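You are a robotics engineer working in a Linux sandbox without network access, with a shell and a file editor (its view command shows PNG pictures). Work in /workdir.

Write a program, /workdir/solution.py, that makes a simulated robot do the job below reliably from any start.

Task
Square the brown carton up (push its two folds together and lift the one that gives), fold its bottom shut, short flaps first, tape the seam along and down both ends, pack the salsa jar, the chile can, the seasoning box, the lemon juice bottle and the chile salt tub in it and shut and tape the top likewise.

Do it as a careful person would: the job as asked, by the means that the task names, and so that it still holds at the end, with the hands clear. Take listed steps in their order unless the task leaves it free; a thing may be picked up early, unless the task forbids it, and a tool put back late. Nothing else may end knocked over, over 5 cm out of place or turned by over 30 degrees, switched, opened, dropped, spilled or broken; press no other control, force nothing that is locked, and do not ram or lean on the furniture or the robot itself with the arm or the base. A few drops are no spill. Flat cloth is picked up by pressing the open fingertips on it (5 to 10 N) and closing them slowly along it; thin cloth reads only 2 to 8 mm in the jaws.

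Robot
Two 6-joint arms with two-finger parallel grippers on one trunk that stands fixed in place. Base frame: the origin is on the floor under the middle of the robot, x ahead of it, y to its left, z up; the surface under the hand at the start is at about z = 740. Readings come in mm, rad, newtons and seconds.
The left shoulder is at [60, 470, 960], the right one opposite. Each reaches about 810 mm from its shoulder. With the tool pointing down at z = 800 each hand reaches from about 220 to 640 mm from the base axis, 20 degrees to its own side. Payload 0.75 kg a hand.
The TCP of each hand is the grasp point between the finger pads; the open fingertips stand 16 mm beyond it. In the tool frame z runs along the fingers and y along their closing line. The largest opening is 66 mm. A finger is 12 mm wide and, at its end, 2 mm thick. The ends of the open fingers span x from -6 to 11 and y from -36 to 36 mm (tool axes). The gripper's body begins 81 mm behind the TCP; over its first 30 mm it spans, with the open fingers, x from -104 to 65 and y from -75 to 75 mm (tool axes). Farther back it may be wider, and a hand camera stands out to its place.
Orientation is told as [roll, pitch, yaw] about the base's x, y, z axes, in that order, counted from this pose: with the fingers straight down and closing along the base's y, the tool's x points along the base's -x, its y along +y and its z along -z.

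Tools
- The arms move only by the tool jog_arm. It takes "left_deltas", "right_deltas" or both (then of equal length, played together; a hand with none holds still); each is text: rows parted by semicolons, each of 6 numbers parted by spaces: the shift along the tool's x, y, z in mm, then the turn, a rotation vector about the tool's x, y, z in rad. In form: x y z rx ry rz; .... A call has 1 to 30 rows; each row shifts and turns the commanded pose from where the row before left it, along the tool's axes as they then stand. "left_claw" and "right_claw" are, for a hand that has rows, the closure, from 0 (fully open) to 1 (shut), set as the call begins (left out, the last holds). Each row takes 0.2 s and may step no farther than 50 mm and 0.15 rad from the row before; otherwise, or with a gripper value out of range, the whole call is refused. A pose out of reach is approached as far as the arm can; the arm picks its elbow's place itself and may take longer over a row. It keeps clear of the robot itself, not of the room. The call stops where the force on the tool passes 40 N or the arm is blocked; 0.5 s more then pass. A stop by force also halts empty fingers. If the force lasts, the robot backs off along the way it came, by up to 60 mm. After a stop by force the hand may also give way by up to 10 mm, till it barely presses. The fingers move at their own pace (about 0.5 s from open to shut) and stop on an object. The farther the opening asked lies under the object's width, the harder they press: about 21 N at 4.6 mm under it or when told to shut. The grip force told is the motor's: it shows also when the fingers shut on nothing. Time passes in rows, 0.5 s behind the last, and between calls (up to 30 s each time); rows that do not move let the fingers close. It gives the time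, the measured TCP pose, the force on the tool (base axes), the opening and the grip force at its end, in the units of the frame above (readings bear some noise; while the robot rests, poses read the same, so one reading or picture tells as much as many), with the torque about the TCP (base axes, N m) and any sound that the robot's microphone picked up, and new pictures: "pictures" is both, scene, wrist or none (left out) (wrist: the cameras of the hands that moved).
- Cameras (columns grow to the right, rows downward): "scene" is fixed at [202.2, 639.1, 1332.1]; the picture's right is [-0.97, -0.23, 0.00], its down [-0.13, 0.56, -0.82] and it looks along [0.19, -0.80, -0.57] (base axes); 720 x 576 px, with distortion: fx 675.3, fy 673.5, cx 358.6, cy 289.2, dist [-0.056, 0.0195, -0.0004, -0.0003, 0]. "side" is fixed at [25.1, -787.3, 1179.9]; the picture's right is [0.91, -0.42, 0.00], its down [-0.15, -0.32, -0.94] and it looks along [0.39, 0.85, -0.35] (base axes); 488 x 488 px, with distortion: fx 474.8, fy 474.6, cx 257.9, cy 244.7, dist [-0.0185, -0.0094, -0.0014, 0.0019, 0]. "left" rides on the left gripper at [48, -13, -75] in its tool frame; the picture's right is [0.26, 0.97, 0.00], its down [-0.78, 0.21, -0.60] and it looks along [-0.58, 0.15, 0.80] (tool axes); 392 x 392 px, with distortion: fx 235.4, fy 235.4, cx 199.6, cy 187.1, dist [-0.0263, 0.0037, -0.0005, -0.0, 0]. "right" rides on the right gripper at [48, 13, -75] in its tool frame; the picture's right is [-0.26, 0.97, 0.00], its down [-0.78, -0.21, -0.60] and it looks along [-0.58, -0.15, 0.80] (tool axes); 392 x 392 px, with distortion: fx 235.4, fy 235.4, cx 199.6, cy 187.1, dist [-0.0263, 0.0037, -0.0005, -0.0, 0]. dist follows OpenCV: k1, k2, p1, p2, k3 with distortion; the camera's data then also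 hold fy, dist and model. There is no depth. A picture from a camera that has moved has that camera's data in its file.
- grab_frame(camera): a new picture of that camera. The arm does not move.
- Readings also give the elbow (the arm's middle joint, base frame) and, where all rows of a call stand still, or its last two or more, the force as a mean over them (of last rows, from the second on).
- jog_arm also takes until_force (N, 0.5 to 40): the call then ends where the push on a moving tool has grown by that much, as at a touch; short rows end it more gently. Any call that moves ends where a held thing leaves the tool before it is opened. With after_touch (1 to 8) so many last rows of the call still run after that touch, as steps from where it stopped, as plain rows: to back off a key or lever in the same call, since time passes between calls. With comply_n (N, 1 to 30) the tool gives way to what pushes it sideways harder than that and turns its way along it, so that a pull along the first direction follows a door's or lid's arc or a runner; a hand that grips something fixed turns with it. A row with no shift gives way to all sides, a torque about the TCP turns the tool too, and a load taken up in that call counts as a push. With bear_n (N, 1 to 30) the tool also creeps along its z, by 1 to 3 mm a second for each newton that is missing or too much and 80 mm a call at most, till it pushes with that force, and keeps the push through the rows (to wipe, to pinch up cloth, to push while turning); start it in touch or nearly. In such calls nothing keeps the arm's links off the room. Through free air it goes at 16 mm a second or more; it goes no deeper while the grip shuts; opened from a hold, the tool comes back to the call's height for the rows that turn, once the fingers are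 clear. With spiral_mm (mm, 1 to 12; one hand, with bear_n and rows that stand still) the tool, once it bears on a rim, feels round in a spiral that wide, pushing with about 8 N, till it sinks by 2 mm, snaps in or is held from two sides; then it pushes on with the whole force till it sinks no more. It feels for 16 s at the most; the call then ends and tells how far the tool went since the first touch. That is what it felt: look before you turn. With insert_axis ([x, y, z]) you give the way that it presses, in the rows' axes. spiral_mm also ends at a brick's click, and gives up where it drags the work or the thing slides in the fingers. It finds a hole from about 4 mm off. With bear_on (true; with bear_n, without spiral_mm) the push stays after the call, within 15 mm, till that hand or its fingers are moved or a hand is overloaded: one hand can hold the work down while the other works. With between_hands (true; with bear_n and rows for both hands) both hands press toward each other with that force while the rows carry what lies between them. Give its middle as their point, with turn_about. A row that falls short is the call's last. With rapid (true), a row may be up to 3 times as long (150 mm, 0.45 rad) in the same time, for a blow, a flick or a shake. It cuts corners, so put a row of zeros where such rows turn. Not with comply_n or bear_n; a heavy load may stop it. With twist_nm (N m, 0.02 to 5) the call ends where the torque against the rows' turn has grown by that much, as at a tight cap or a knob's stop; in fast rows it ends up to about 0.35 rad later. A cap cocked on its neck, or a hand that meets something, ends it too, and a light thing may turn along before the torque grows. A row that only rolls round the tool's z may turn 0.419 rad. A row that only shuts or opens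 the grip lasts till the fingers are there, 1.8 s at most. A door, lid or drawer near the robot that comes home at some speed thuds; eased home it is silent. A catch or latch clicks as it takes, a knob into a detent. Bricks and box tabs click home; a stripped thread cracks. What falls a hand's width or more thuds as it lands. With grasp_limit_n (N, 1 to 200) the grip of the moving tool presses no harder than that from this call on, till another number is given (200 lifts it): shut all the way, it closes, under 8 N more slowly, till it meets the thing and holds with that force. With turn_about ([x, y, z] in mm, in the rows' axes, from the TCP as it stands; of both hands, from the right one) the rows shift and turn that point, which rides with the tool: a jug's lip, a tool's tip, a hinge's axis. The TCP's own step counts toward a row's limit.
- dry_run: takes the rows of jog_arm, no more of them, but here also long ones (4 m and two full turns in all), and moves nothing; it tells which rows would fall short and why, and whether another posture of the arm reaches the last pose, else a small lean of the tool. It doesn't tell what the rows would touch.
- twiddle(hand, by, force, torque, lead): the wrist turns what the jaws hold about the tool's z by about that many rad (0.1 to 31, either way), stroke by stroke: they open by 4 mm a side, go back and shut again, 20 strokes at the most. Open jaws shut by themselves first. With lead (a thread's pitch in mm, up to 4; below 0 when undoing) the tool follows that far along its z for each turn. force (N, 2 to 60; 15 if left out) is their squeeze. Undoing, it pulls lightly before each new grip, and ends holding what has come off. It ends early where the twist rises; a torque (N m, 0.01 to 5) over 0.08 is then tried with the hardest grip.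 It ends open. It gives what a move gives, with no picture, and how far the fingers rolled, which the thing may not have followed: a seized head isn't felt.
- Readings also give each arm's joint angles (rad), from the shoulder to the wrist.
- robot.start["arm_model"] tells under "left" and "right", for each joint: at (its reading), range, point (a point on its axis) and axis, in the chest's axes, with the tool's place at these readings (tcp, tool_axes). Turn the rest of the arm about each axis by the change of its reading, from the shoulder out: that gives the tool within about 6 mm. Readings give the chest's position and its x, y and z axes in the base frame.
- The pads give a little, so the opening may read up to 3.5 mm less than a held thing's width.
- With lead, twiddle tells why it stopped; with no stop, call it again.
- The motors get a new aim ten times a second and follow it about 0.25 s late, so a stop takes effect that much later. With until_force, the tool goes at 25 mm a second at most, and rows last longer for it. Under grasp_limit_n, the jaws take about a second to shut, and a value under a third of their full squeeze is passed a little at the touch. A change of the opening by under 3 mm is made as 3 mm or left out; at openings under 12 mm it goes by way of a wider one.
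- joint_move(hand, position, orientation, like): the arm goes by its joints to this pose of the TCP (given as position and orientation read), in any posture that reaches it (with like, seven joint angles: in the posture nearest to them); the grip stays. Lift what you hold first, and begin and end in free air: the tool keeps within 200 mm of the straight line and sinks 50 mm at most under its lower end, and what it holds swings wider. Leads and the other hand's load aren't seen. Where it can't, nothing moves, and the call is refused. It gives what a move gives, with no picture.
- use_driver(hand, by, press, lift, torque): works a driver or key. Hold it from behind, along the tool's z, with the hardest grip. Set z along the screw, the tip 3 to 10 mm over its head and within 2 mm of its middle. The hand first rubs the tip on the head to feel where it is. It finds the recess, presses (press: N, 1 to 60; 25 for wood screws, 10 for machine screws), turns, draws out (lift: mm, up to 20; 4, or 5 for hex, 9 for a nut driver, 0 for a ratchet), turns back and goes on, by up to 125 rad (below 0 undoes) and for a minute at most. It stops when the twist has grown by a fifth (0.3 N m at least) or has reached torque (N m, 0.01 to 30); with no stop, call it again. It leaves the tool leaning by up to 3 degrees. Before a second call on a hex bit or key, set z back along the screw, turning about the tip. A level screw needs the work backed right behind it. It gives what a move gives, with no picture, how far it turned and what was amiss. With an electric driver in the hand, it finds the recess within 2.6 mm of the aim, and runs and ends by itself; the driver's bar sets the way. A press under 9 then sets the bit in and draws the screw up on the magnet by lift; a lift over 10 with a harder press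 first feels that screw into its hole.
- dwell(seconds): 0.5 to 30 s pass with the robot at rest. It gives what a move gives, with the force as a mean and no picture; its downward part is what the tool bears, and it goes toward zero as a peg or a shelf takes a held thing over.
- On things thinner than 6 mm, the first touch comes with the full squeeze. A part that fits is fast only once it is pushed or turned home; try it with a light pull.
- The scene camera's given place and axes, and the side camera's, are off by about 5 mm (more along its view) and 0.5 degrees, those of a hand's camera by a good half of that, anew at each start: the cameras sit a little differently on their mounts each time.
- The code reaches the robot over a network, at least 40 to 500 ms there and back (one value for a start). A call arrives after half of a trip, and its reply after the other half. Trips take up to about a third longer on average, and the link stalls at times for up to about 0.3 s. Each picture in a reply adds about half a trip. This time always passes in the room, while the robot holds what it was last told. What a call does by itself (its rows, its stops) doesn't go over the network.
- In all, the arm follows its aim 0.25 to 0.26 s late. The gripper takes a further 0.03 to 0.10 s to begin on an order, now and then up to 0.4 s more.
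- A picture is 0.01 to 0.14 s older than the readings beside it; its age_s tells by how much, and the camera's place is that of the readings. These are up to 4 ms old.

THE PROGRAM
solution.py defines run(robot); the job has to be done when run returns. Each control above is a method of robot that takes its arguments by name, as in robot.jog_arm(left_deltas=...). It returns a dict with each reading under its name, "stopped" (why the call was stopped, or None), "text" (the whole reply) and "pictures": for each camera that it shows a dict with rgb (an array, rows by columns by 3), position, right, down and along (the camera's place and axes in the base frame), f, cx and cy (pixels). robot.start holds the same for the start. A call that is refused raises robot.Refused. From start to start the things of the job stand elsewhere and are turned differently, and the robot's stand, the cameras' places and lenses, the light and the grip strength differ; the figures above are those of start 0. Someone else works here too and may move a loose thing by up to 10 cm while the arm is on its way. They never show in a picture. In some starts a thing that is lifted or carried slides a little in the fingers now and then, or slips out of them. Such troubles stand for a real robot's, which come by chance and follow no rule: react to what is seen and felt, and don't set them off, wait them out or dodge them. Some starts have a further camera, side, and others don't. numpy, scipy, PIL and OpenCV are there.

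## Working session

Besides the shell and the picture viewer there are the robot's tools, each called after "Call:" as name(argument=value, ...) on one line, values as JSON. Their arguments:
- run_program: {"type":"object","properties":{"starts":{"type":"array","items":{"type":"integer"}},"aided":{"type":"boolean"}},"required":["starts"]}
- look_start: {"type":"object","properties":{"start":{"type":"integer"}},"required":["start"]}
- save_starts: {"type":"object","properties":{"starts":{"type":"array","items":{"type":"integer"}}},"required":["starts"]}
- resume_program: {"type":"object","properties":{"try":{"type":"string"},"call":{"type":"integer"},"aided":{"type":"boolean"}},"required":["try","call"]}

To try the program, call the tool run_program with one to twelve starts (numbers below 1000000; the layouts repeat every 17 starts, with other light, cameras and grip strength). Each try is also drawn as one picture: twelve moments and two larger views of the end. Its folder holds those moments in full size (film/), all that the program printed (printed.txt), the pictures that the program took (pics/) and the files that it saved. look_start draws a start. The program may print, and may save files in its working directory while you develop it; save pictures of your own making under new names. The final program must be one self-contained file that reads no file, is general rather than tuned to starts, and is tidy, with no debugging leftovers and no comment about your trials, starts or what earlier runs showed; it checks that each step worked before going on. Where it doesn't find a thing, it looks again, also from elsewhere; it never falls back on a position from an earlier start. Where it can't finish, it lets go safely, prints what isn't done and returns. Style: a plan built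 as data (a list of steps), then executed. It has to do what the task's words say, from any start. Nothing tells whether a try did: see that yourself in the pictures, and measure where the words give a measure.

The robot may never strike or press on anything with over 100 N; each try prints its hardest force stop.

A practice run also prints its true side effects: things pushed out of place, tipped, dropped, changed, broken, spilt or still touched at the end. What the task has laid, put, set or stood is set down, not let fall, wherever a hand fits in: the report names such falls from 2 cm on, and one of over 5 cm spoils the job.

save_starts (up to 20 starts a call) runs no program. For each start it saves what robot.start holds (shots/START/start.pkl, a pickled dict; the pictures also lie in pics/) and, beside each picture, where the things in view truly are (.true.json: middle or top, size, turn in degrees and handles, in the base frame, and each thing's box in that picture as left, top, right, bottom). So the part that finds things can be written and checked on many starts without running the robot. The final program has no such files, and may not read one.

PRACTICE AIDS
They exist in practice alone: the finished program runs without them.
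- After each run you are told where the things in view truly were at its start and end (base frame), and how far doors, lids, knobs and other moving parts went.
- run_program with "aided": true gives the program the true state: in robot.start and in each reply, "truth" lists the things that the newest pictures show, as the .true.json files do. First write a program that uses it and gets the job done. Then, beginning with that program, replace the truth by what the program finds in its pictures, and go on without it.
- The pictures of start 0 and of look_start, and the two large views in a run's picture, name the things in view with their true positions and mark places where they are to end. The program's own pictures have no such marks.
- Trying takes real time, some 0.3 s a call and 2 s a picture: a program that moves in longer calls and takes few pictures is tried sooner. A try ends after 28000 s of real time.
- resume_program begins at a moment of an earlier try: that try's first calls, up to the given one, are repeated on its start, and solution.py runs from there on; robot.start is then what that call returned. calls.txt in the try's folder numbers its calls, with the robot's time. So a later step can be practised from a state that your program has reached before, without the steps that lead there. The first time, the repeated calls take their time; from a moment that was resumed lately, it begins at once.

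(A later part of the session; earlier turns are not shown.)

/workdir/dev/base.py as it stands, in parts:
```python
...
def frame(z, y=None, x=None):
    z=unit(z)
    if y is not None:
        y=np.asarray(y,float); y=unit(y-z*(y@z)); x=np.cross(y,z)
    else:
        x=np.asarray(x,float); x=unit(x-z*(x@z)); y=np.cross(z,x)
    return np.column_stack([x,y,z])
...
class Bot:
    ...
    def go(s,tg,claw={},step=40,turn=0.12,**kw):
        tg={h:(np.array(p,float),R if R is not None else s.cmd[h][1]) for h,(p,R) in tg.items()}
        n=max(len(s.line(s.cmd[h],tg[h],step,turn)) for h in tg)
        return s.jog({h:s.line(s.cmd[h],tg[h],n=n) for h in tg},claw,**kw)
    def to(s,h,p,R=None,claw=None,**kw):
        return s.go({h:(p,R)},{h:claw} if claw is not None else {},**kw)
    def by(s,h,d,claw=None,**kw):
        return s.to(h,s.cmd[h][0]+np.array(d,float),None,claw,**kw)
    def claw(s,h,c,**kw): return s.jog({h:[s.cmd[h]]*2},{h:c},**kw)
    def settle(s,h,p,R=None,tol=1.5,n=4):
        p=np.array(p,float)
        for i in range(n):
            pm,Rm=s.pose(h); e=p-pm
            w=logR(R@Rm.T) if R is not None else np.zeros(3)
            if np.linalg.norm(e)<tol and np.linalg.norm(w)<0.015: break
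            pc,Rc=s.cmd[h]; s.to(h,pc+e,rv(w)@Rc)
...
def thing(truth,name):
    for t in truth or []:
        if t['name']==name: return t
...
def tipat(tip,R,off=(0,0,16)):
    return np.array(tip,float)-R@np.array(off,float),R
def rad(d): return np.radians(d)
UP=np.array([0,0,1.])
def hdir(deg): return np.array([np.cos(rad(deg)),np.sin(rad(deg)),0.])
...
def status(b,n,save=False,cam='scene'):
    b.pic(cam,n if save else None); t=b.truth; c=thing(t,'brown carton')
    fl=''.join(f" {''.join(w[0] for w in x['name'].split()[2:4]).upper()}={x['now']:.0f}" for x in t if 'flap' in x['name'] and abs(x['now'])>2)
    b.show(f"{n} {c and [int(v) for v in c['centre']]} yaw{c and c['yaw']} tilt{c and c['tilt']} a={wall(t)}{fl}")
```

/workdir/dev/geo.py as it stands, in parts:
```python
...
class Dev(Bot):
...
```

```bash
cd /workdir; cat > solution.py <<'EOF'
import sys; sys.path.insert(0,'/workdir/dev')
from geo import *
def run(robot):
    b=Dev(robot)
    st=lambda n,s=False: status(b,n,s)
    D=frame(-UP,x=(-1,0,0)); st('s'); b.mem['skip']=['salsa jar']
    b.to('left',(417,287,880),D,claw=0); b.settle('left',(417,287,845),D,tol=2)
    b.by('left',(0,0,-45),step=12); b.claw('left',1)
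    b.by('left',(0,0,25),step=12); b.by('left',(105,60,0)); b.by('left',(0,0,-25),step=8); b.claw('left',0); b.by('left',(0,0,90)); b.mem['skip']=[]
    st('a'); c=thing(b.truth,'brown carton'); C=np.array(c['centre']); C[2]=740; u=hdir(c['yaw']); v=np.cross(UP,u)
    LF=C-105*u; CR=C+105*u; oR=(2,-33,16)
    def RR(lean): return frame(-u*np.sin(rad(lean))-UP*np.cos(rad(lean)),x=-v)
    RL=frame(u*np.sin(rad(30))-UP*np.cos(rad(30)),x=-u)
    b.go({'left':tipat(LF-20*u+90*UP,RL),'right':tipat(CR+165*u+90*UP,RR(25),oR)})
    b.go({'left':tipat(LF-20*u-8*UP,RL),'right':tipat(CR+162*u+8*UP,RR(25),oR)},step=15)
    b.go({'left':tipat(LF-2*u-2*UP,RL),'right':tipat(CR+125*u+12*UP,RR(25),oR)},step=5); st('c')
    def arc(a,r=124): return tipat(CR+4*UP+r*(u*np.cos(rad(a))+UP*np.sin(rad(a))),RR(min(25+a,60)),oR)
    for k,a in enumerate([12,20,30,45,60,75,88]):
        b.to('right',*arc(a),step=8); st(f'd{k}',True)
    for k,a in enumerate([70,50,30,10]):
        b.to('right',*arc(a),step=8); st(f'e{k}')
EOF
```

```text
(no output)
```

Call:
resume_program(try="015_start7", call=23, aided=true)

```text
start 7: the program ran to its end; ended at 91 s after 40 calls; force stops 0; side effects: kit carton right is still touched; picture: runs/024_start7/film.png
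truly, at the start (base frame, mm): brown carton middle [315.0, 75.0, 742.0], turned -90.0 degrees; salsa jar middle [417.0, 287.0, 778.0], turned 28.0 degrees; brown carton inside top [268.0, 75.0, 813.0], turned -90.0 degrees; chile can middle [499.0, 32.0, 770.0], turned 83.0 degrees; seasoning box middle [526.0, 219.0, 779.0], turned 67.0 degrees; lemon juice bottle middle [474.0, -83.0, 782.0], turned -48.0 degrees; chile salt tub middle [490.0, -160.0, 781.0], turned -90.0 degrees; brown carton back wall middle [315.0, -65.0, 751.0], turned to 178.0 degrees (shut 90.0, open 0.0); brown carton back top flap middle [404.0, -65.0, 751.0], turned to 0.0 degrees (shut 90.0, open 0.0); brown carton back bottom flap middle [226.0, -65.0, 751.0], turned to 0.0 degrees (shut 90.0, open 0.0); red tape gun middle [356.0, -283.0, 769.0], turned 5.0 degrees; brown carton front top flap middle [404.0, 75.0, 742.0], turned to 0.0 degrees (shut 90.0, open 0.0); brown carton left wall middle [315.0, 110.0, 748.0], turned to 2.0 degrees (shut 90.0, open 0.0); brown carton left top flap middle [400.0, 110.0, 748.0], turned to 0.0 degrees (shut 90.0, open 0.0); brown carton front bottom flap middle [226.0, 75.0, 742.0], turned to 0.0 degrees (shut 90.0, open 0.0); brown carton left bottom flap middle [230.0, 110.0, 748.0], turned to 0.0 degrees (shut 90.0, open 0.0)
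truly, at the end (base frame, mm): brown carton middle [325.0, 107.0, 748.0], turned -95.0 degrees; salsa jar middle [520.0, 344.0, 778.0], turned 28.0 degrees; brown carton inside top [279.0, 115.0, 819.0], turned -95.0 degrees; chile can middle [499.0, 32.0, 770.0], turned 83.0 degrees; seasoning box middle [526.0, 219.0, 779.0], turned 67.0 degrees; lemon juice bottle middle [474.0, -83.0, 782.0], turned -48.0 degrees; chile salt tub middle [490.0, -160.0, 781.0], turned -90.0 degrees; brown carton right wall middle [310.0, -64.0, 777.0], turned to 15.6 degrees (shut 90.0, open 0.0); brown carton back wall middle [313.0, -25.0, 797.0], turned to 164.4 degrees (shut 90.0, open 0.0); brown carton right bottom flap middle [225.0, -57.0, 777.0], turned to -0.0 degrees (shut 90.0, open 0.0); brown carton left wall middle [329.0, 146.0, 768.0], turned to 15.6 degrees (shut 90.0, open 0.0); brown carton back bottom flap middle [225.0, -17.0, 798.0], turned to -0.5 degrees (shut 90.0, open 0.0); brown carton right top flap middle [395.0, -72.0, 777.0], turned to 0.3 degrees (shut 90.0, open 0.0); brown carton left top flap middle [413.0, 138.0, 768.0], turned to 0.7 degrees (shut 90.0, open 0.0); brown carton back top flap middle [402.0, -33.0, 797.0], turned to 0.0 degrees (shut 90.0, open 0.0); brown carton left bottom flap middle [244.0, 153.0, 768.0], turned to 0.0 degrees (shut 90.0, open 0.0)
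truly, parts that move: brown carton back wall turns from 90 (shut) to 0 (open) degrees: 178 at the start, 145.9 to 178 on the way, 164.4 at the end; brown carton back top flap turns from 90 (shut) to 0 (open) degrees: 0 at the start, 0 to 0 on the way, 0 at the end; brown carton back bottom flap turns from 90 (shut) to 0 (open) degrees: 0 at the start, -0.5 to 0 on the way, -0.5 at the end; brown carton front top flap turns from 90 (shut) to 0 (open) degrees: 0 at the start, 0 to 1.5 on the way, 0 at the end; brown carton left wall turns from 90 (shut) to 0 (open) degrees: 2 at the start, 2 to 34.1 on the way, 15.6 at the end; brown carton left top flap turns from 90 (shut) to 0 (open) degrees: 0 at the start, 0 to 0.9 on the way, 0.7 at the end; brown carton front bottom flap turns from 90 (shut) to 0 (open) degrees: 0 at the start, 0 to 0 on the way, 0 at the end; brown carton left bottom flap turns from 90 (shut) to 0 (open) degrees: 0 at the start, 0 to 0 on the way, 0 at the end
s [324, 116, 742] yaw-96.0 tilt0 a=10.7 t=34.3 | l p=[466. 102. 877.] d=[ 3. -2. 15.] F=[ 3. -2. -6.] g=0.0 | r p=[ 358. -118.  863.] d=[ 2. -0.  3.] F=[-1. -0. -3.] g=65.9
a [324, 116, 742] yaw-96.0 tilt0 a=10.699999999999989 t=53.8 | l p=[518. 346. 875.] d=[ 6.  2. 12.] F=[ 1. -0. -6.] g=65.9 | r p=[ 360. -117.  865.] d=[ 0. -1.  1.] F=[ 1.  1. -2.] g=65.9
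c [324, 117, 742] yaw-96.0 tilt0 a=10.8 t=63.2 | l p=[340. 236. 755.] d=[-4. -6. -3.] F=[-6.  8.  9.] g=65.9 | r p=[306. -92. 784.] d=[-1.  2. -4.] F=[-5. -7.  3.] g=65.9
d0 [325, 117, 742] yaw-96.0 tilt0 a=17.9 t=65.2 | l p=[338. 233. 755.] d=[-2. -2. -4.] F=[-4.  5.  6.] g=65.9 | r p=[306. -93. 796.] d=[-2.  1.  6.] F=[ 7.  7. -7.] g=65.9
d1 [325, 116, 749] yaw-96.0 tilt4 a=18.1 t=67.6 | l p=[338. 232. 756.] d=[-2. -2. -4.] F=[-4.  4.  4.] g=65.9 | r p=[306. -92. 816.] d=[-1. -1.  5.] F=[ 7.  6. -7.] g=65.9
d2 [325, 116, 755] yaw-96.0 tilt7 a=18.1 t=69.9 | l p=[338. 231. 756.] d=[-2. -1. -4.] F=[-3.  3.  5.] g=65.9 | r p=[304. -88. 837.] d=[ 1. -1.  5.] F=[ 8.  6. -9.] g=65.9
d3 [325, 117, 764] yaw-96.0 tilt12 a=18.0 t=72.4 | l p=[338. 231. 756.] d=[-2. -1. -4.] F=[-2.  4.  5.] g=65.9 | r p=[305. -77. 860.] d=[1. 4. 9.] F=[ 1. -1. -6.] g=65.9
d4 [326, 119, 774] yaw-96.0 tilt18 a=17.5 t=75.0 | l p=[338. 231. 756.] d=[-2. -0. -4.] F=[-2.  3.  5.] g=65.9 | r p=[309. -52. 878.] d=[-0.  5. 10.] F=[ 1. -1. -9.] g=65.9
d5 [327, 123, 787] yaw-95.0 tilt26 a=16.5 t=77.6 | l p=[338. 231. 755.] d=[-2. -0. -4.] F=[-1.  3.  4.] g=65.9 | r p=[313. -22. 901.] d=[-1.  4. -0.] F=[-4. -6.  0.] g=65.9
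d6 [334, 132, 793] yaw-93.0 tilt29 a=15.2 t=80.1 | l p=[341. 236. 755.] d=[-5. -5. -3.] F=[-1.  8.  4.] g=65.9 | r p=[330.  -4. 909.] d=[-15.  13.  -4.] F=[ -8. -19.   8.] g=65.9
e0 [326, 121, 783] yaw-95.0 tilt23 a=15.7 t=82.8 | l p=[337. 230. 756.] d=[-1.  0. -4.] F=[-3.  2.  4.] g=65.9 | r p=[311. -27. 891.] d=[-0. -1.  7.] F=[ 7.  9. -7.] g=65.9
e1 [326, 113, 771] yaw-95.0 tilt16 a=15.6 t=85.5 | l p=[337. 229. 756.] d=[-1.  1. -4.] F=[-3.  1.  2.] g=65.9 | r p=[308. -64. 870.] d=[-1. -1.  5.] F=[ 7.  7. -7.] g=65.9
e2 [326, 108, 762] yaw-95.0 tilt11 a=15.6 t=88.1 | l p=[337. 229. 755.] d=[-1.  1. -4.] F=[-2.  1.  3.] g=65.9 | r p=[305. -87. 850.] d=[-1. -3. -8.] F=[-0.  1.  3.] g=65.9
e3 [325, 107, 748] yaw-95.0 tilt3 a=15.6 t=90.7 | l p=[337. 229. 755.] d=[-1.  1. -3.] F=[-1.  2.  3.] g=65.9 | r p=[305. -94. 802.] d=[-1.  2. -4.] F=[-5. -7.  4.] g=65.9
```

```bash
cd /workdir; grep -E "^(3[3-9]|4[0-2]) " runs/024_start7/calls.txt | tr '\n' ';'; cat > solution.py <<'EOF'
import sys; sys.path.insert(0,'/workdir/dev')
from geo import *
def run(robot):
    b=Dev(robot)
    st=lambda n,s=False: status(b,n,s)
    st('a'); c=thing(b.truth,'brown carton'); C=np.array(c['centre']); C[2]=740; u=hdir(c['yaw']); v=np.cross(UP,u)
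    LF=C-105*u; CR=C+105*u-25*v
    RL=frame(u*np.sin(rad(40))-UP*np.cos(rad(40)),x=-u)
    Rr=frame(-u*np.sin(rad(22))-UP*np.cos(rad(22)),x=u)
    b.go({'left':tipat(LF-25*u+90*UP,RL),'right':tipat(CR+165*u+120*UP,Rr)})
    b.go({'left':tipat(LF-25*u-8*UP,RL),'right':tipat(CR+162*u+10*UP,Rr)},step=15)
    b.go({'left':tipat(LF+0*u-2*UP,RL),'right':tipat(CR+140*u+12*UP,Rr)},step=5); st('c',True)
    def arc(a,r=140): return tipat(CR-12*UP-2*u+r*(u*np.cos(rad(a))+UP*np.sin(rad(a))),Rr)
    for k,a in enumerate([20,30,45,60,75,90]):
        b.to('right',*arc(a),step=8); st(f'd{k}',True)
    for k,a in enumerate([70,50]):
        b.to('right',*arc(a),step=8); st(f'e{k}')
    b.by('right',(0,-50,0),step=8); st('f')
    robot.dwell(seconds=20); st('g')
EOF
```

```text
33 49.2 s jog_arm;34 50.9 s jog_arm;35 52.4 s jog_arm;36 53.8 s jog_arm;37 54.2 s grab_frame;38 58.3 s jog_arm;39 60.7 s jog_arm;40 63.2 s jog_arm;41 63.5 s grab_frame;42 65.2 s jog_arm;
```

Call:
resume_program(try="024_start7", call=36, aided=true)

```text
start 7: the program ran to its end; ended at 110 s after 25 calls; force stops 0; side effects: kit carton left is still touched; picture: runs/025_start7/film.png
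truly, at the start (base frame, mm): brown carton middle [315.0, 75.0, 742.0], turned -90.0 degrees; salsa jar middle [417.0, 287.0, 778.0], turned 28.0 degrees; brown carton inside top [268.0, 75.0, 813.0], turned -90.0 degrees; chile can middle [499.0, 32.0, 770.0], turned 83.0 degrees; seasoning box middle [526.0, 219.0, 779.0], turned 67.0 degrees; lemon juice bottle middle [474.0, -83.0, 782.0], turned -48.0 degrees; chile salt tub middle [490.0, -160.0, 781.0], turned -90.0 degrees; brown carton back wall middle [315.0, -65.0, 751.0], turned to 178.0 degrees (shut 90.0, open 0.0); brown carton back top flap middle [404.0, -65.0, 751.0], turned to 0.0 degrees (shut 90.0, open 0.0); brown carton back bottom flap middle [226.0, -65.0, 751.0], turned to 0.0 degrees (shut 90.0, open 0.0); red tape gun middle [356.0, -283.0, 769.0], turned 5.0 degrees; brown carton front top flap middle [404.0, 75.0, 742.0], turned to 0.0 degrees (shut 90.0, open 0.0); brown carton left wall middle [315.0, 110.0, 748.0], turned to 2.0 degrees (shut 90.0, open 0.0); brown carton left top flap middle [400.0, 110.0, 748.0], turned to 0.0 degrees (shut 90.0, open 0.0); brown carton front bottom flap middle [226.0, 75.0, 742.0], turned to 0.0 degrees (shut 90.0, open 0.0); brown carton left bottom flap middle [230.0, 110.0, 748.0], turned to 0.0 degrees (shut 90.0, open 0.0)
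truly, at the end (base frame, mm): brown carton middle [327.0, 115.0, 742.0], turned -95.0 degrees; salsa jar middle [520.0, 344.0, 778.0], turned 28.0 degrees; brown carton inside top [281.0, 120.0, 813.0], turned -95.0 degrees; chile can middle [499.0, 32.0, 770.0], turned 83.0 degrees; seasoning box middle [526.0, 219.0, 779.0], turned 67.0 degrees; lemon juice bottle middle [474.0, -83.0, 782.0], turned -48.0 degrees; chile salt tub middle [490.0, -160.0, 781.0], turned -90.0 degrees; brown carton left wall middle [332.0, 165.0, 787.0], turned to 36.1 degrees (shut 90.0, open 0.0); brown carton left top flap middle [416.0, 157.0, 786.0], turned to 0.7 degrees (shut 90.0, open 0.0); brown carton right wall middle [313.0, -47.0, 783.0], turned to 36.1 degrees (shut 90.0, open 0.0); brown carton right bottom flap middle [228.0, -38.0, 784.0], turned to 1.4 degrees (shut 90.0, open 0.0); brown carton left bottom flap middle [247.0, 172.0, 787.0], turned to 0.0 degrees (shut 90.0, open 0.0); brown carton front top flap middle [416.0, 108.0, 742.0], turned to 0.0 degrees (shut 90.0, open 0.0); brown carton back wall middle [317.0, 3.0, 828.0], turned to 143.9 degrees (shut 90.0, open 0.0); brown carton back bottom flap middle [229.0, 11.0, 828.0], turned to -0.5 degrees (shut 90.0, open 0.0); brown carton right top flap middle [398.0, -54.0, 784.0], turned to 0.3 degrees (shut 90.0, open 0.0)
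truly, parts that move: brown carton back wall turns from 90 (shut) to 0 (open) degrees: 178 at the start, 92 to 178 on the way, 143.9 at the end; brown carton back top flap turns from 90 (shut) to 0 (open) degrees: 0 at the start, 0 to 0 on the way, 0 at the end; brown carton back bottom flap turns from 90 (shut) to 0 (open) degrees: 0 at the start, -0.5 to 0 on the way, -0.5 at the end; brown carton front top flap turns from 90 (shut) to 0 (open) degrees: 0 at the start, 0 to 0 on the way, 0 at the end; brown carton left wall turns from 90 (shut) to 0 (open) degrees: 2 at the start, 2 to 88 on the way, 36.1 at the end; brown carton left top flap turns from 90 (shut) to 0 (open) degrees: 0 at the start, 0 to 0.7 on the way, 0.7 at the end; brown carton front bottom flap turns from 90 (shut) to 0 (open) degrees: 0 at the start, 0 to 0.1 on the way, 0.1 at the end; brown carton left bottom flap turns from 90 (shut) to 0 (open) degrees: 0 at the start, 0 to 0 on the way, 0 at the end
a [324, 116, 742] yaw-96.0 tilt0 a=10.7 t=53.8 | l p=[518. 346. 875.] d=[ 6.  2. 12.] F=[ 2. -1. -6.] g=65.9 | r p=[ 359. -117.  866.] d=[ 1. -1.  1.] F=[ 2.  1. -2.] g=65.9
c [324, 116, 742] yaw-96.0 tilt0 a=10.7 t=63.0 | l p=[345. 241. 754.] d=[ -9. -11.  -3.] F=[-3. 12. 10.] g=65.9 | r p=[ 274. -132.  770.] d=[-1.  1. -3.] F=[-6. -6.  3.] g=65.9
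d0 [324, 119, 742] yaw-96.0 tilt0 a=11.7 t=65.6 | l p=[342. 236. 754.] d=[-6. -5. -3.] F=[-3.  6.  7.] g=65.9 | r p=[ 274. -124.  784.] d=[0. 4. 7.] F=[-0.  0. -9.] g=65.9
d1 [326, 119, 742] yaw-96.0 tilt0 a=19.8 t=68.0 | l p=[342. 235. 753.] d=[-6. -4. -3.] F=[-2.  6.  6.] g=65.9 | r p=[ 277. -118.  804.] d=[-2.  8.  9.] F=[ 0. -4. -9.] g=65.9
d2 [328, 119, 742] yaw-94.0 tilt0 a=32.4 t=70.7 | l p=[342. 236. 753.] d=[-6. -5. -3.] F=[-2.  7.  8.] g=65.9 | r p=[ 283. -102.  832.] d=[-6. 14. 10.] F=[ -1. -10.  -5.] g=65.9
d3 [330, 120, 742] yaw-94.0 tilt0 a=50.2 t=73.4 | l p=[343. 238. 753.] d=[-7. -8. -3.] F=[-1. 10.  9.] g=65.9 | r p=[288. -73. 864.] d=[-8. 14. -0.] F=[ -6. -19.  12.] g=65.9
d4 [330, 119, 742] yaw-94.0 tilt0 a=71.2 t=76.0 | l p=[344. 239. 753.] d=[-8. -8. -3.] F=[-1.  9.  8.] g=65.8 | r p=[289. -30. 885.] d=[-5.  4. -7.] F=[ -6. -14.   6.] g=65.9
d5 [330, 118, 742] yaw-94.0 tilt0 a=88.0 t=78.7 | l p=[344. 239. 753.] d=[-8. -8. -3.] F=[-0.  9.  8.] g=65.7 | r p=[292.   9. 893.] d=[ -4.   2. -10.] F=[ -5. -11.   5.] g=65.9
e0 [329, 117, 742] yaw-95.0 tilt0 a=68.4 t=81.7 | l p=[343. 237. 753.] d=[-7. -7. -3.] F=[-0.  8.  7.] g=65.9 | r p=[283. -39. 866.] d=[-0.  1.  8.] F=[ 7. 12. -4.] g=65.9
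e1 [327, 116, 742] yaw-95.0 tilt0 a=50.1 t=84.6 | l p=[342. 234. 753.] d=[-6. -4. -3.] F=[-1.  5.  7.] g=65.9 | r p=[278. -79. 845.] d=[-0.  0.  5.] F=[ 7. 10. -4.] g=65.9
f [327, 116, 742] yaw-95.0 tilt0 a=36.4 t=87.5 | l p=[341. 234. 754.] d=[-5. -3. -3.] F=[-2.  4.  6.] g=65.9 | r p=[ 278. -129.  846.] d=[ 0. -0.  4.] F=[ 6.  9. -4.] g=65.9
g [327, 115, 742] yaw-95.0 tilt0 a=36.1 t=87.5 | l p=[341. 234. 754.] d=[-5. -3. -3.] F=[-2.  4.  6.] g=65.9 | r p=[ 278. -129.  846.] d=[ 0. -0.  4.] F=[ 6.  9. -4.] g=65.9
```

```bash
cd /workdir; grep -E "78.7" runs/025_start7/calls.txt; cat > solution.py <<'EOF'
import sys; sys.path.insert(0,'/workdir/dev')
from geo import *
def run(robot):
    b=Dev(robot)
    st=lambda n,s=False: status(b,n,s)
    st('a'); c=thing(b.truth,'brown carton'); C=np.array(c['centre']); C[2]=740; u=hdir(c['yaw']); v=np.cross(UP,u)
    LF=C-105*u; CR=C+105*u-25*v
    Rr=frame(-u*np.sin(rad(22))-UP*np.cos(rad(22)),x=u)
    def arc(a,r=140): return tipat(CR-12*UP-2*u+r*(u*np.cos(rad(a))+UP*np.sin(rad(a))),Rr)
    for k in range(3): robot.dwell(seconds=30)
    for k,a in enumerate([70,50]):
        b.to('right',*arc(a),step=8); st(f'e{k}')
    b.by('right',(0,-50,0),step=8); st('f')
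EOF
```

```text
52 78.7 s jog_arm
```

Call:
resume_program(try="025_start7", call=52, aided=true)

```text
start 7: the program ran to its end; ended at 180 s after 10 calls; force stops 0; side effects: kit carton left is still touched; picture: runs/026_start7/film.png
truly, at the start (base frame, mm): brown carton middle [315.0, 75.0, 742.0], turned -90.0 degrees; salsa jar middle [417.0, 287.0, 778.0], turned 28.0 degrees; brown carton inside top [268.0, 75.0, 813.0], turned -90.0 degrees; chile can middle [499.0, 32.0, 770.0], turned 83.0 degrees; seasoning box middle [526.0, 219.0, 779.0], turned 67.0 degrees; lemon juice bottle middle [474.0, -83.0, 782.0], turned -48.0 degrees; chile salt tub middle [490.0, -160.0, 781.0], turned -90.0 degrees; brown carton back wall middle [315.0, -65.0, 751.0], turned to 178.0 degrees (shut 90.0, open 0.0); brown carton back top flap middle [404.0, -65.0, 751.0], turned to 0.0 degrees (shut 90.0, open 0.0); brown carton back bottom flap middle [226.0, -65.0, 751.0], turned to 0.0 degrees (shut 90.0, open 0.0); red tape gun middle [356.0, -283.0, 769.0], turned 5.0 degrees; brown carton front top flap middle [404.0, 75.0, 742.0], turned to 0.0 degrees (shut 90.0, open 0.0); brown carton left wall middle [315.0, 110.0, 748.0], turned to 2.0 degrees (shut 90.0, open 0.0); brown carton left top flap middle [400.0, 110.0, 748.0], turned to 0.0 degrees (shut 90.0, open 0.0); brown carton front bottom flap middle [226.0, 75.0, 742.0], turned to 0.0 degrees (shut 90.0, open 0.0); brown carton left bottom flap middle [230.0, 110.0, 748.0], turned to 0.0 degrees (shut 90.0, open 0.0)
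truly, at the end (base frame, mm): brown carton middle [331.0, 116.0, 742.0], turned -93.0 degrees; salsa jar middle [520.0, 344.0, 778.0], turned 28.0 degrees; brown carton inside top [284.0, 119.0, 813.0], turned -93.0 degrees; chile can middle [499.0, 32.0, 770.0], turned 83.0 degrees; seasoning box middle [526.0, 219.0, 779.0], turned 67.0 degrees; lemon juice bottle middle [474.0, -83.0, 782.0], turned -48.0 degrees; chile salt tub middle [490.0, -160.0, 781.0], turned -90.0 degrees; brown carton left wall middle [335.0, 172.0, 793.0], turned to 43.4 degrees (shut 90.0, open 0.0); brown carton left top flap middle [420.0, 166.0, 793.0], turned to 0.7 degrees (shut 90.0, open 0.0); brown carton right wall middle [322.0, -41.0, 790.0], turned to 43.4 degrees (shut 90.0, open 0.0); brown carton left bottom flap middle [250.0, 177.0, 793.0], turned to 0.0 degrees (shut 90.0, open 0.0); brown carton right bottom flap middle [237.0, -35.0, 791.0], turned to 1.4 degrees (shut 90.0, open 0.0); brown carton front top flap middle [420.0, 111.0, 742.0], turned to 0.0 degrees (shut 90.0, open 0.0); brown carton back wall middle [325.0, 15.0, 842.0], turned to 136.6 degrees (shut 90.0, open 0.0); brown carton right top flap middle [407.0, -46.0, 790.0], turned to 0.3 degrees (shut 90.0, open 0.0); brown carton front bottom flap middle [243.0, 122.0, 742.0], turned to 0.0 degrees (shut 90.0, open 0.0)
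truly, parts that move: brown carton back wall turns from 90 (shut) to 0 (open) degrees: 178 at the start, 91 to 178 on the way, 136.6 at the end; brown carton back top flap turns from 90 (shut) to 0 (open) degrees: 0 at the start, 0 to 0 on the way, 0 at the end; brown carton back bottom flap turns from 90 (shut) to 0 (open) degrees: 0 at the start, -0.5 to 0 on the way, -0.5 at the end; brown carton front top flap turns from 90 (shut) to 0 (open) degrees: 0 at the start, 0 to 0 on the way, 0 at the end; brown carton left wall turns from 90 (shut) to 0 (open) degrees: 2 at the start, 2 to 89 on the way, 43.4 at the end; brown carton left top flap turns from 90 (shut) to 0 (open) degrees: 0 at the start, 0 to 0.7 on the way, 0.7 at the end; brown carton front bottom flap turns from 90 (shut) to 0 (open) degrees: 0 at the start, 0 to 0 on the way, 0 at the end; brown carton left bottom flap turns from 90 (shut) to 0 (open) degrees: 0 at the start, 0 to 0 on the way, 0 at the end
a [330, 118, 742] yaw-94.0 tilt0 a=88.0 t=78.7 | l p=[344. 239. 753.] d=[-8. -8. -3.] F=[-0.  9.  8.] g=65.7 | r p=[292.   9. 893.] d=[ -4.   2. -10.] F=[ -4. -11.   5.] g=65.9
e0 [332, 116, 743] yaw-93.0 tilt0 a=69.9 t=174.1 | l p=[344. 236. 753.] d=[-7. -5. -3.] F=[-0.  5.  6.] g=65.9 | r p=[294. -38. 867.] d=[1. 1. 8.] F=[ 7. 10. -4.] g=65.9
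e1 [332, 116, 742] yaw-94.0 tilt0 a=51.2 t=176.9 | l p=[343. 236. 753.] d=[-7. -5. -3.] F=[0. 4. 4.] g=65.9 | r p=[291. -78. 845.] d=[ 1. -0.  5.] F=[ 7. 10. -4.] g=65.9
f [331, 116, 742] yaw-93.0 tilt0 a=43.4 t=179.7 | l p=[343. 234. 754.] d=[-7. -4. -3.] F=[0. 4. 5.] g=65.9 | r p=[ 291. -129.  846.] d=[ 0. -0.  4.] F=[ 7.  9. -4.] g=65.9
```

View /workdir/runs/025_start7/d5.png

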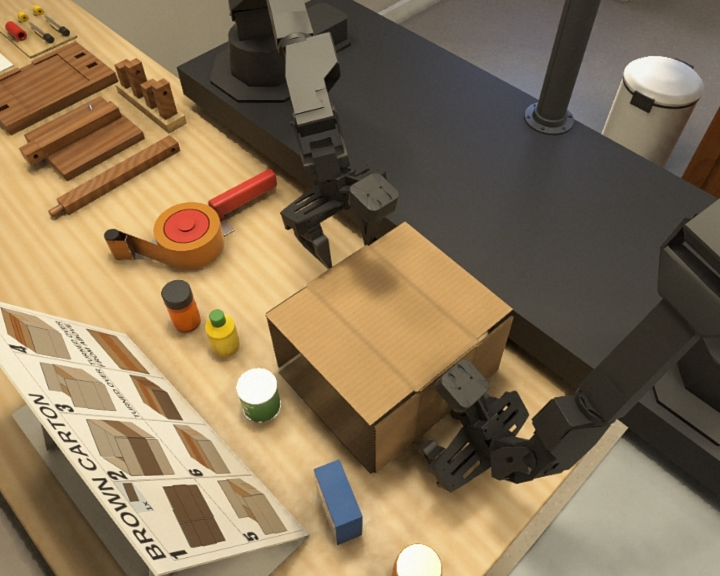

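```bash
cd /workdir; cat > solution.py <<'EOF'
import sys; sys.path.insert(0,'/workdir/dev')
from geo import *
def run(robot):
    b=Dev(robot)
    st=lambda n,s=False: status(b,n,s)
    st('a'); c=thing(b.truth,'brown carton'); C=np.array(c['centre']); C[2]=740; u=hdir(c['yaw']); v=np.cross(UP,u)
    LF=C-105*u; CR=C+105*u-15*v
    def RR(l): return frame(-u*np.sin(rad(l))-UP*np.cos(rad(l)),x=u)
    def corner(a,r=140): return CR+4*UP+r*(u*np.cos(rad(a))+UP*np.sin(rad(a)))
    def at(a,l,r=140): return tipat(corner(a,r),RR(l),(-10,0,4))
    b.to('right',*at(92,5),step=8,turn=0.06); st('b',True)
    b.to('right',*at(94,-12,128),step=8,turn=0.06); st('c',True)
    b.by('left',(0,50,15),step=15); st('d'); b.by('left',(-20,80,170)); 
    for k,a in enumerate([105,120,135,150,165,178]):
        b.to('right',*at(a,-12,130 if a<140 else 140),step=8); st(f'e{k}',True)
    for k,a in enumerate([150,120,95]):
        b.to('right',*at(a,-12,145),step=8); st(f'f{k}')
    b.by('right',(0,-50,60),step=8); st('g',True)
EOF
```

```text
(no output)
```

Call:
resume_program(try="025_start7", call=52, aided=true)

```text
start 7: the program ran to its end; ended at 114 s after 28 calls; force stops 0; side effects: none; picture: runs/027_start7/film.png
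truly, at the start (base frame, mm): brown carton middle [315.0, 75.0, 742.0], turned -90.0 degrees; salsa jar middle [417.0, 287.0, 778.0], turned 28.0 degrees; brown carton inside top [268.0, 75.0, 813.0], turned -90.0 degrees; chile can middle [499.0, 32.0, 770.0], turned 83.0 degrees; seasoning box middle [526.0, 219.0, 779.0], turned 67.0 degrees; lemon juice bottle middle [474.0, -83.0, 782.0], turned -48.0 degrees; chile salt tub middle [490.0, -160.0, 781.0], turned -90.0 degrees; brown carton back wall middle [315.0, -65.0, 751.0], turned to 178.0 degrees (shut 90.0, open 0.0); brown carton back top flap middle [404.0, -65.0, 751.0], turned to 0.0 degrees (shut 90.0, open 0.0); brown carton back bottom flap middle [226.0, -65.0, 751.0], turned to 0.0 degrees (shut 90.0, open 0.0); red tape gun middle [356.0, -283.0, 769.0], turned 5.0 degrees; brown carton front top flap middle [404.0, 75.0, 742.0], turned to 0.0 degrees (shut 90.0, open 0.0); brown carton left wall middle [315.0, 110.0, 748.0], turned to 2.0 degrees (shut 90.0, open 0.0); brown carton left top flap middle [400.0, 110.0, 748.0], turned to 0.0 degrees (shut 90.0, open 0.0); brown carton front bottom flap middle [226.0, 75.0, 742.0], turned to 0.0 degrees (shut 90.0, open 0.0); brown carton left bottom flap middle [230.0, 110.0, 748.0], turned to 0.0 degrees (shut 90.0, open 0.0)
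truly, at the end (base frame, mm): brown carton middle [359.0, 154.0, 742.0], turned -98.0 degrees; salsa jar middle [520.0, 344.0, 778.0], turned 28.0 degrees; brown carton inside top [312.0, 160.0, 813.0], turned -98.0 degrees; chile can middle [499.0, 32.0, 770.0], turned 83.0 degrees; seasoning box middle [526.0, 219.0, 779.0], turned 67.0 degrees; lemon juice bottle middle [474.0, -83.0, 782.0], turned -48.0 degrees; chile salt tub middle [490.0, -160.0, 781.0], turned -90.0 degrees; brown carton left bottom flap middle [284.0, 231.0, 802.0], turned to 0.1 degrees (shut 90.0, open 0.0); brown carton left wall middle [368.0, 219.0, 802.0], turned to 54.3 degrees (shut 90.0, open 0.0); brown carton left top flap middle [452.0, 207.0, 801.0], turned to 0.7 degrees (shut 90.0, open 0.0); brown carton front bottom flap middle [271.0, 166.0, 742.0], turned to 1.2 degrees (shut 90.0, open 0.0); brown carton right wall middle [339.0, 8.0, 800.0], turned to 54.3 degrees (shut 90.0, open 0.0); brown carton back wall middle [348.0, 73.0, 859.0], turned to 125.7 degrees (shut 90.0, open 0.0); brown carton back bottom flap middle [260.0, 85.0, 860.0], turned to -0.5 degrees (shut 90.0, open 0.0); brown carton right bottom flap middle [255.0, 20.0, 800.0], turned to 1.3 degrees (shut 90.0, open 0.0); brown carton right top flap middle [423.0, -3.0, 799.0], turned to 0.3 degrees (shut 90.0, open 0.0)
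truly, parts that move: brown carton back wall turns from 90 (shut) to 0 (open) degrees: 178 at the start, 74.6 to 178 on the way, 125.7 at the end; brown carton back top flap turns from 90 (shut) to 0 (open) degrees: 0 at the start, 0 to 0 on the way, 0 at the end; brown carton back bottom flap turns from 90 (shut) to 0 (open) degrees: 0 at the start, -0.5 to 0 on the way, -0.5 at the end; brown carton front top flap turns from 90 (shut) to 0 (open) degrees: 0 at the start, 0 to 0 on the way, 0 at the end; brown carton left wall turns from 90 (shut) to 0 (open) degrees: 2 at the start, 2 to 105.4 on the way, 54.3 at the end; brown carton left top flap turns from 90 (shut) to 0 (open) degrees: 0 at the start, 0 to 0.7 on the way, 0.7 at the end; brown carton front bottom flap turns from 90 (shut) to 0 (open) degrees: 0 at the start, 0 to 5.3 on the way, 1.2 at the end; brown carton left bottom flap turns from 90 (shut) to 0 (open) degrees: 0 at the start, 0 to 0.1 on the way, 0.1 at the end
 yaw-93.0 tilt0 a=91.3 t=84.0 | l p=[339. 232. 753.] d=[-3. -1. -3.] F=[-0.  2.  6.] g=65.9 | r p=[311.  13. 886.] d=[-3.  1. -8.] F=[ -8. -19.   3.] g=65.9
d [349, 110, 742] yaw-93.0 tilt0 a=91.4 t=86.4 | l p=[336. 277. 761.] d=[-0.  3.  4.] F=[  7.  -2. -10.] g=65.9 | r p=[311.  13. 886.] d=[-3.  1. -8.] F=[ -8. -20.   4.] g=65.9
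  IK right 29 [ 1.14  1.11  0.33 -0.08  1.88 -0.38]
e0 [349, 110, 742] yaw-93.0 tilt0 a=94.9 t=90.2 | l p=[313. 358. 931.] d=[3. 2. 4.] F=[ 1. -1. -7.] g=65.9 | r p=[312.  27. 886.] d=[ -3.  12. -10.] F=[ -4. -10.   7.] g=65.9
  IK right 44 [ 1.16  1.22  0.03 -0.07  1.99 -0.37]
e1 [349, 110, 742] yaw-93.0 tilt0 a=94.9 t=92.0 | l p=[313. 358. 931.] d=[3. 2. 4.] F=[ 1. -1. -7.] g=65.9 | r p=[312.  27. 886.] d=[ -0.  43. -24.] F=[-4. -8.  8.] g=65.9
  IK right 71 [ 1.17  1.22  0.03 -0.07  1.94 -0.35]
e2 [349, 110, 742] yaw-93.0 tilt0 a=95.1 t=93.9 | l p=[314. 359. 932.] d=[3. 2. 4.] F=[ 2. -1. -6.] g=65.9 | r p=[313.  28. 886.] d=[  1.  69. -44.] F=[-2. -6.  8.] g=65.9
  IK right 101 [ 1.19  1.22  0.03 -0.06  1.9  -0.33]
e3 [349, 110, 742] yaw-93.0 tilt1 a=95.1 t=95.7 | l p=[314. 359. 932.] d=[2. 2. 3.] F=[ 2. -0. -5.] g=65.9 | r p=[312.  28. 886.] d=[  3.  98. -66.] F=[ 1. -1. 10.] g=65.9
  IK right 129 [ 1.19  1.22  0.03 -0.06  1.84 -0.32]
e4 [349, 110, 744] yaw-93.0 tilt3 a=96.8 FB=3 t=97.7 | l p=[314. 359. 932.] d=[2. 2. 3.] F=[ 2. -0. -6.] g=65.9 | r p=[308.  32. 886.] d=[   8.  108. -100.] F=[-2. -3. 15.] g=65.9
  IK right 168 [ 1.19  1.1   0.33 -0.06  1.64 -0.31]
e5 [349, 110, 747] yaw-93.0 tilt5 a=105.4 FB=5 t=100.2 | l p=[314. 359. 932.] d=[2. 2. 3.] F=[ 1. -1. -4.] g=65.9 | r p=[302.  51. 882.] d=[  14.   94. -127.] F=[-5. -3. 31.] g=65.8
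  IK right 82 [ 1.19  1.08  0.46 -0.06  1.65 -0.31]
f0 [359, 154, 742] yaw-98.0 tilt0 a=54.4 t=103.6 | l p=[314. 359. 932.] d=[2. 2. 3.] F=[ 2. -0. -4.] g=65.9 | r p=[305.  20. 890.] d=[ 11. 110. -68.] F=[ 0. -1. -5.] g=65.9
  IK right 46 [ 1.16  1.08  0.35 -0.07  1.84 -0.35]
f1 [359, 154, 742] yaw-98.0 tilt0 a=54.3 t=107.0 | l p=[314. 359. 933.] d=[2. 2. 2.] F=[ 3. -0. -3.] g=65.9 | r p=[300. -31. 946.] d=[ 13. 109. -71.] F=[10. 21.  1.] g=65.9
f2 [359, 154, 742] yaw-98.0 tilt0 a=54.3 t=110.1 | l p=[314. 359. 933.] d=[2. 2. 2.] F=[ 2.  0. -3.] g=65.9 | r p=[295. -90. 969.] d=[ 13. 108. -74.] F=[ 8. 16.  2.] g=65.9
g [359, 154, 742] yaw-98.0 tilt0 a=54.3 t=113.6 | l p=[315. 359. 933.] d=[1. 1. 2.] F=[ 3. -1. -2.] g=65.9 | r p=[ 296. -139. 1030.] d=[ 12. 107. -75.] F=[ 7. 12.  2.] g=65.9
```

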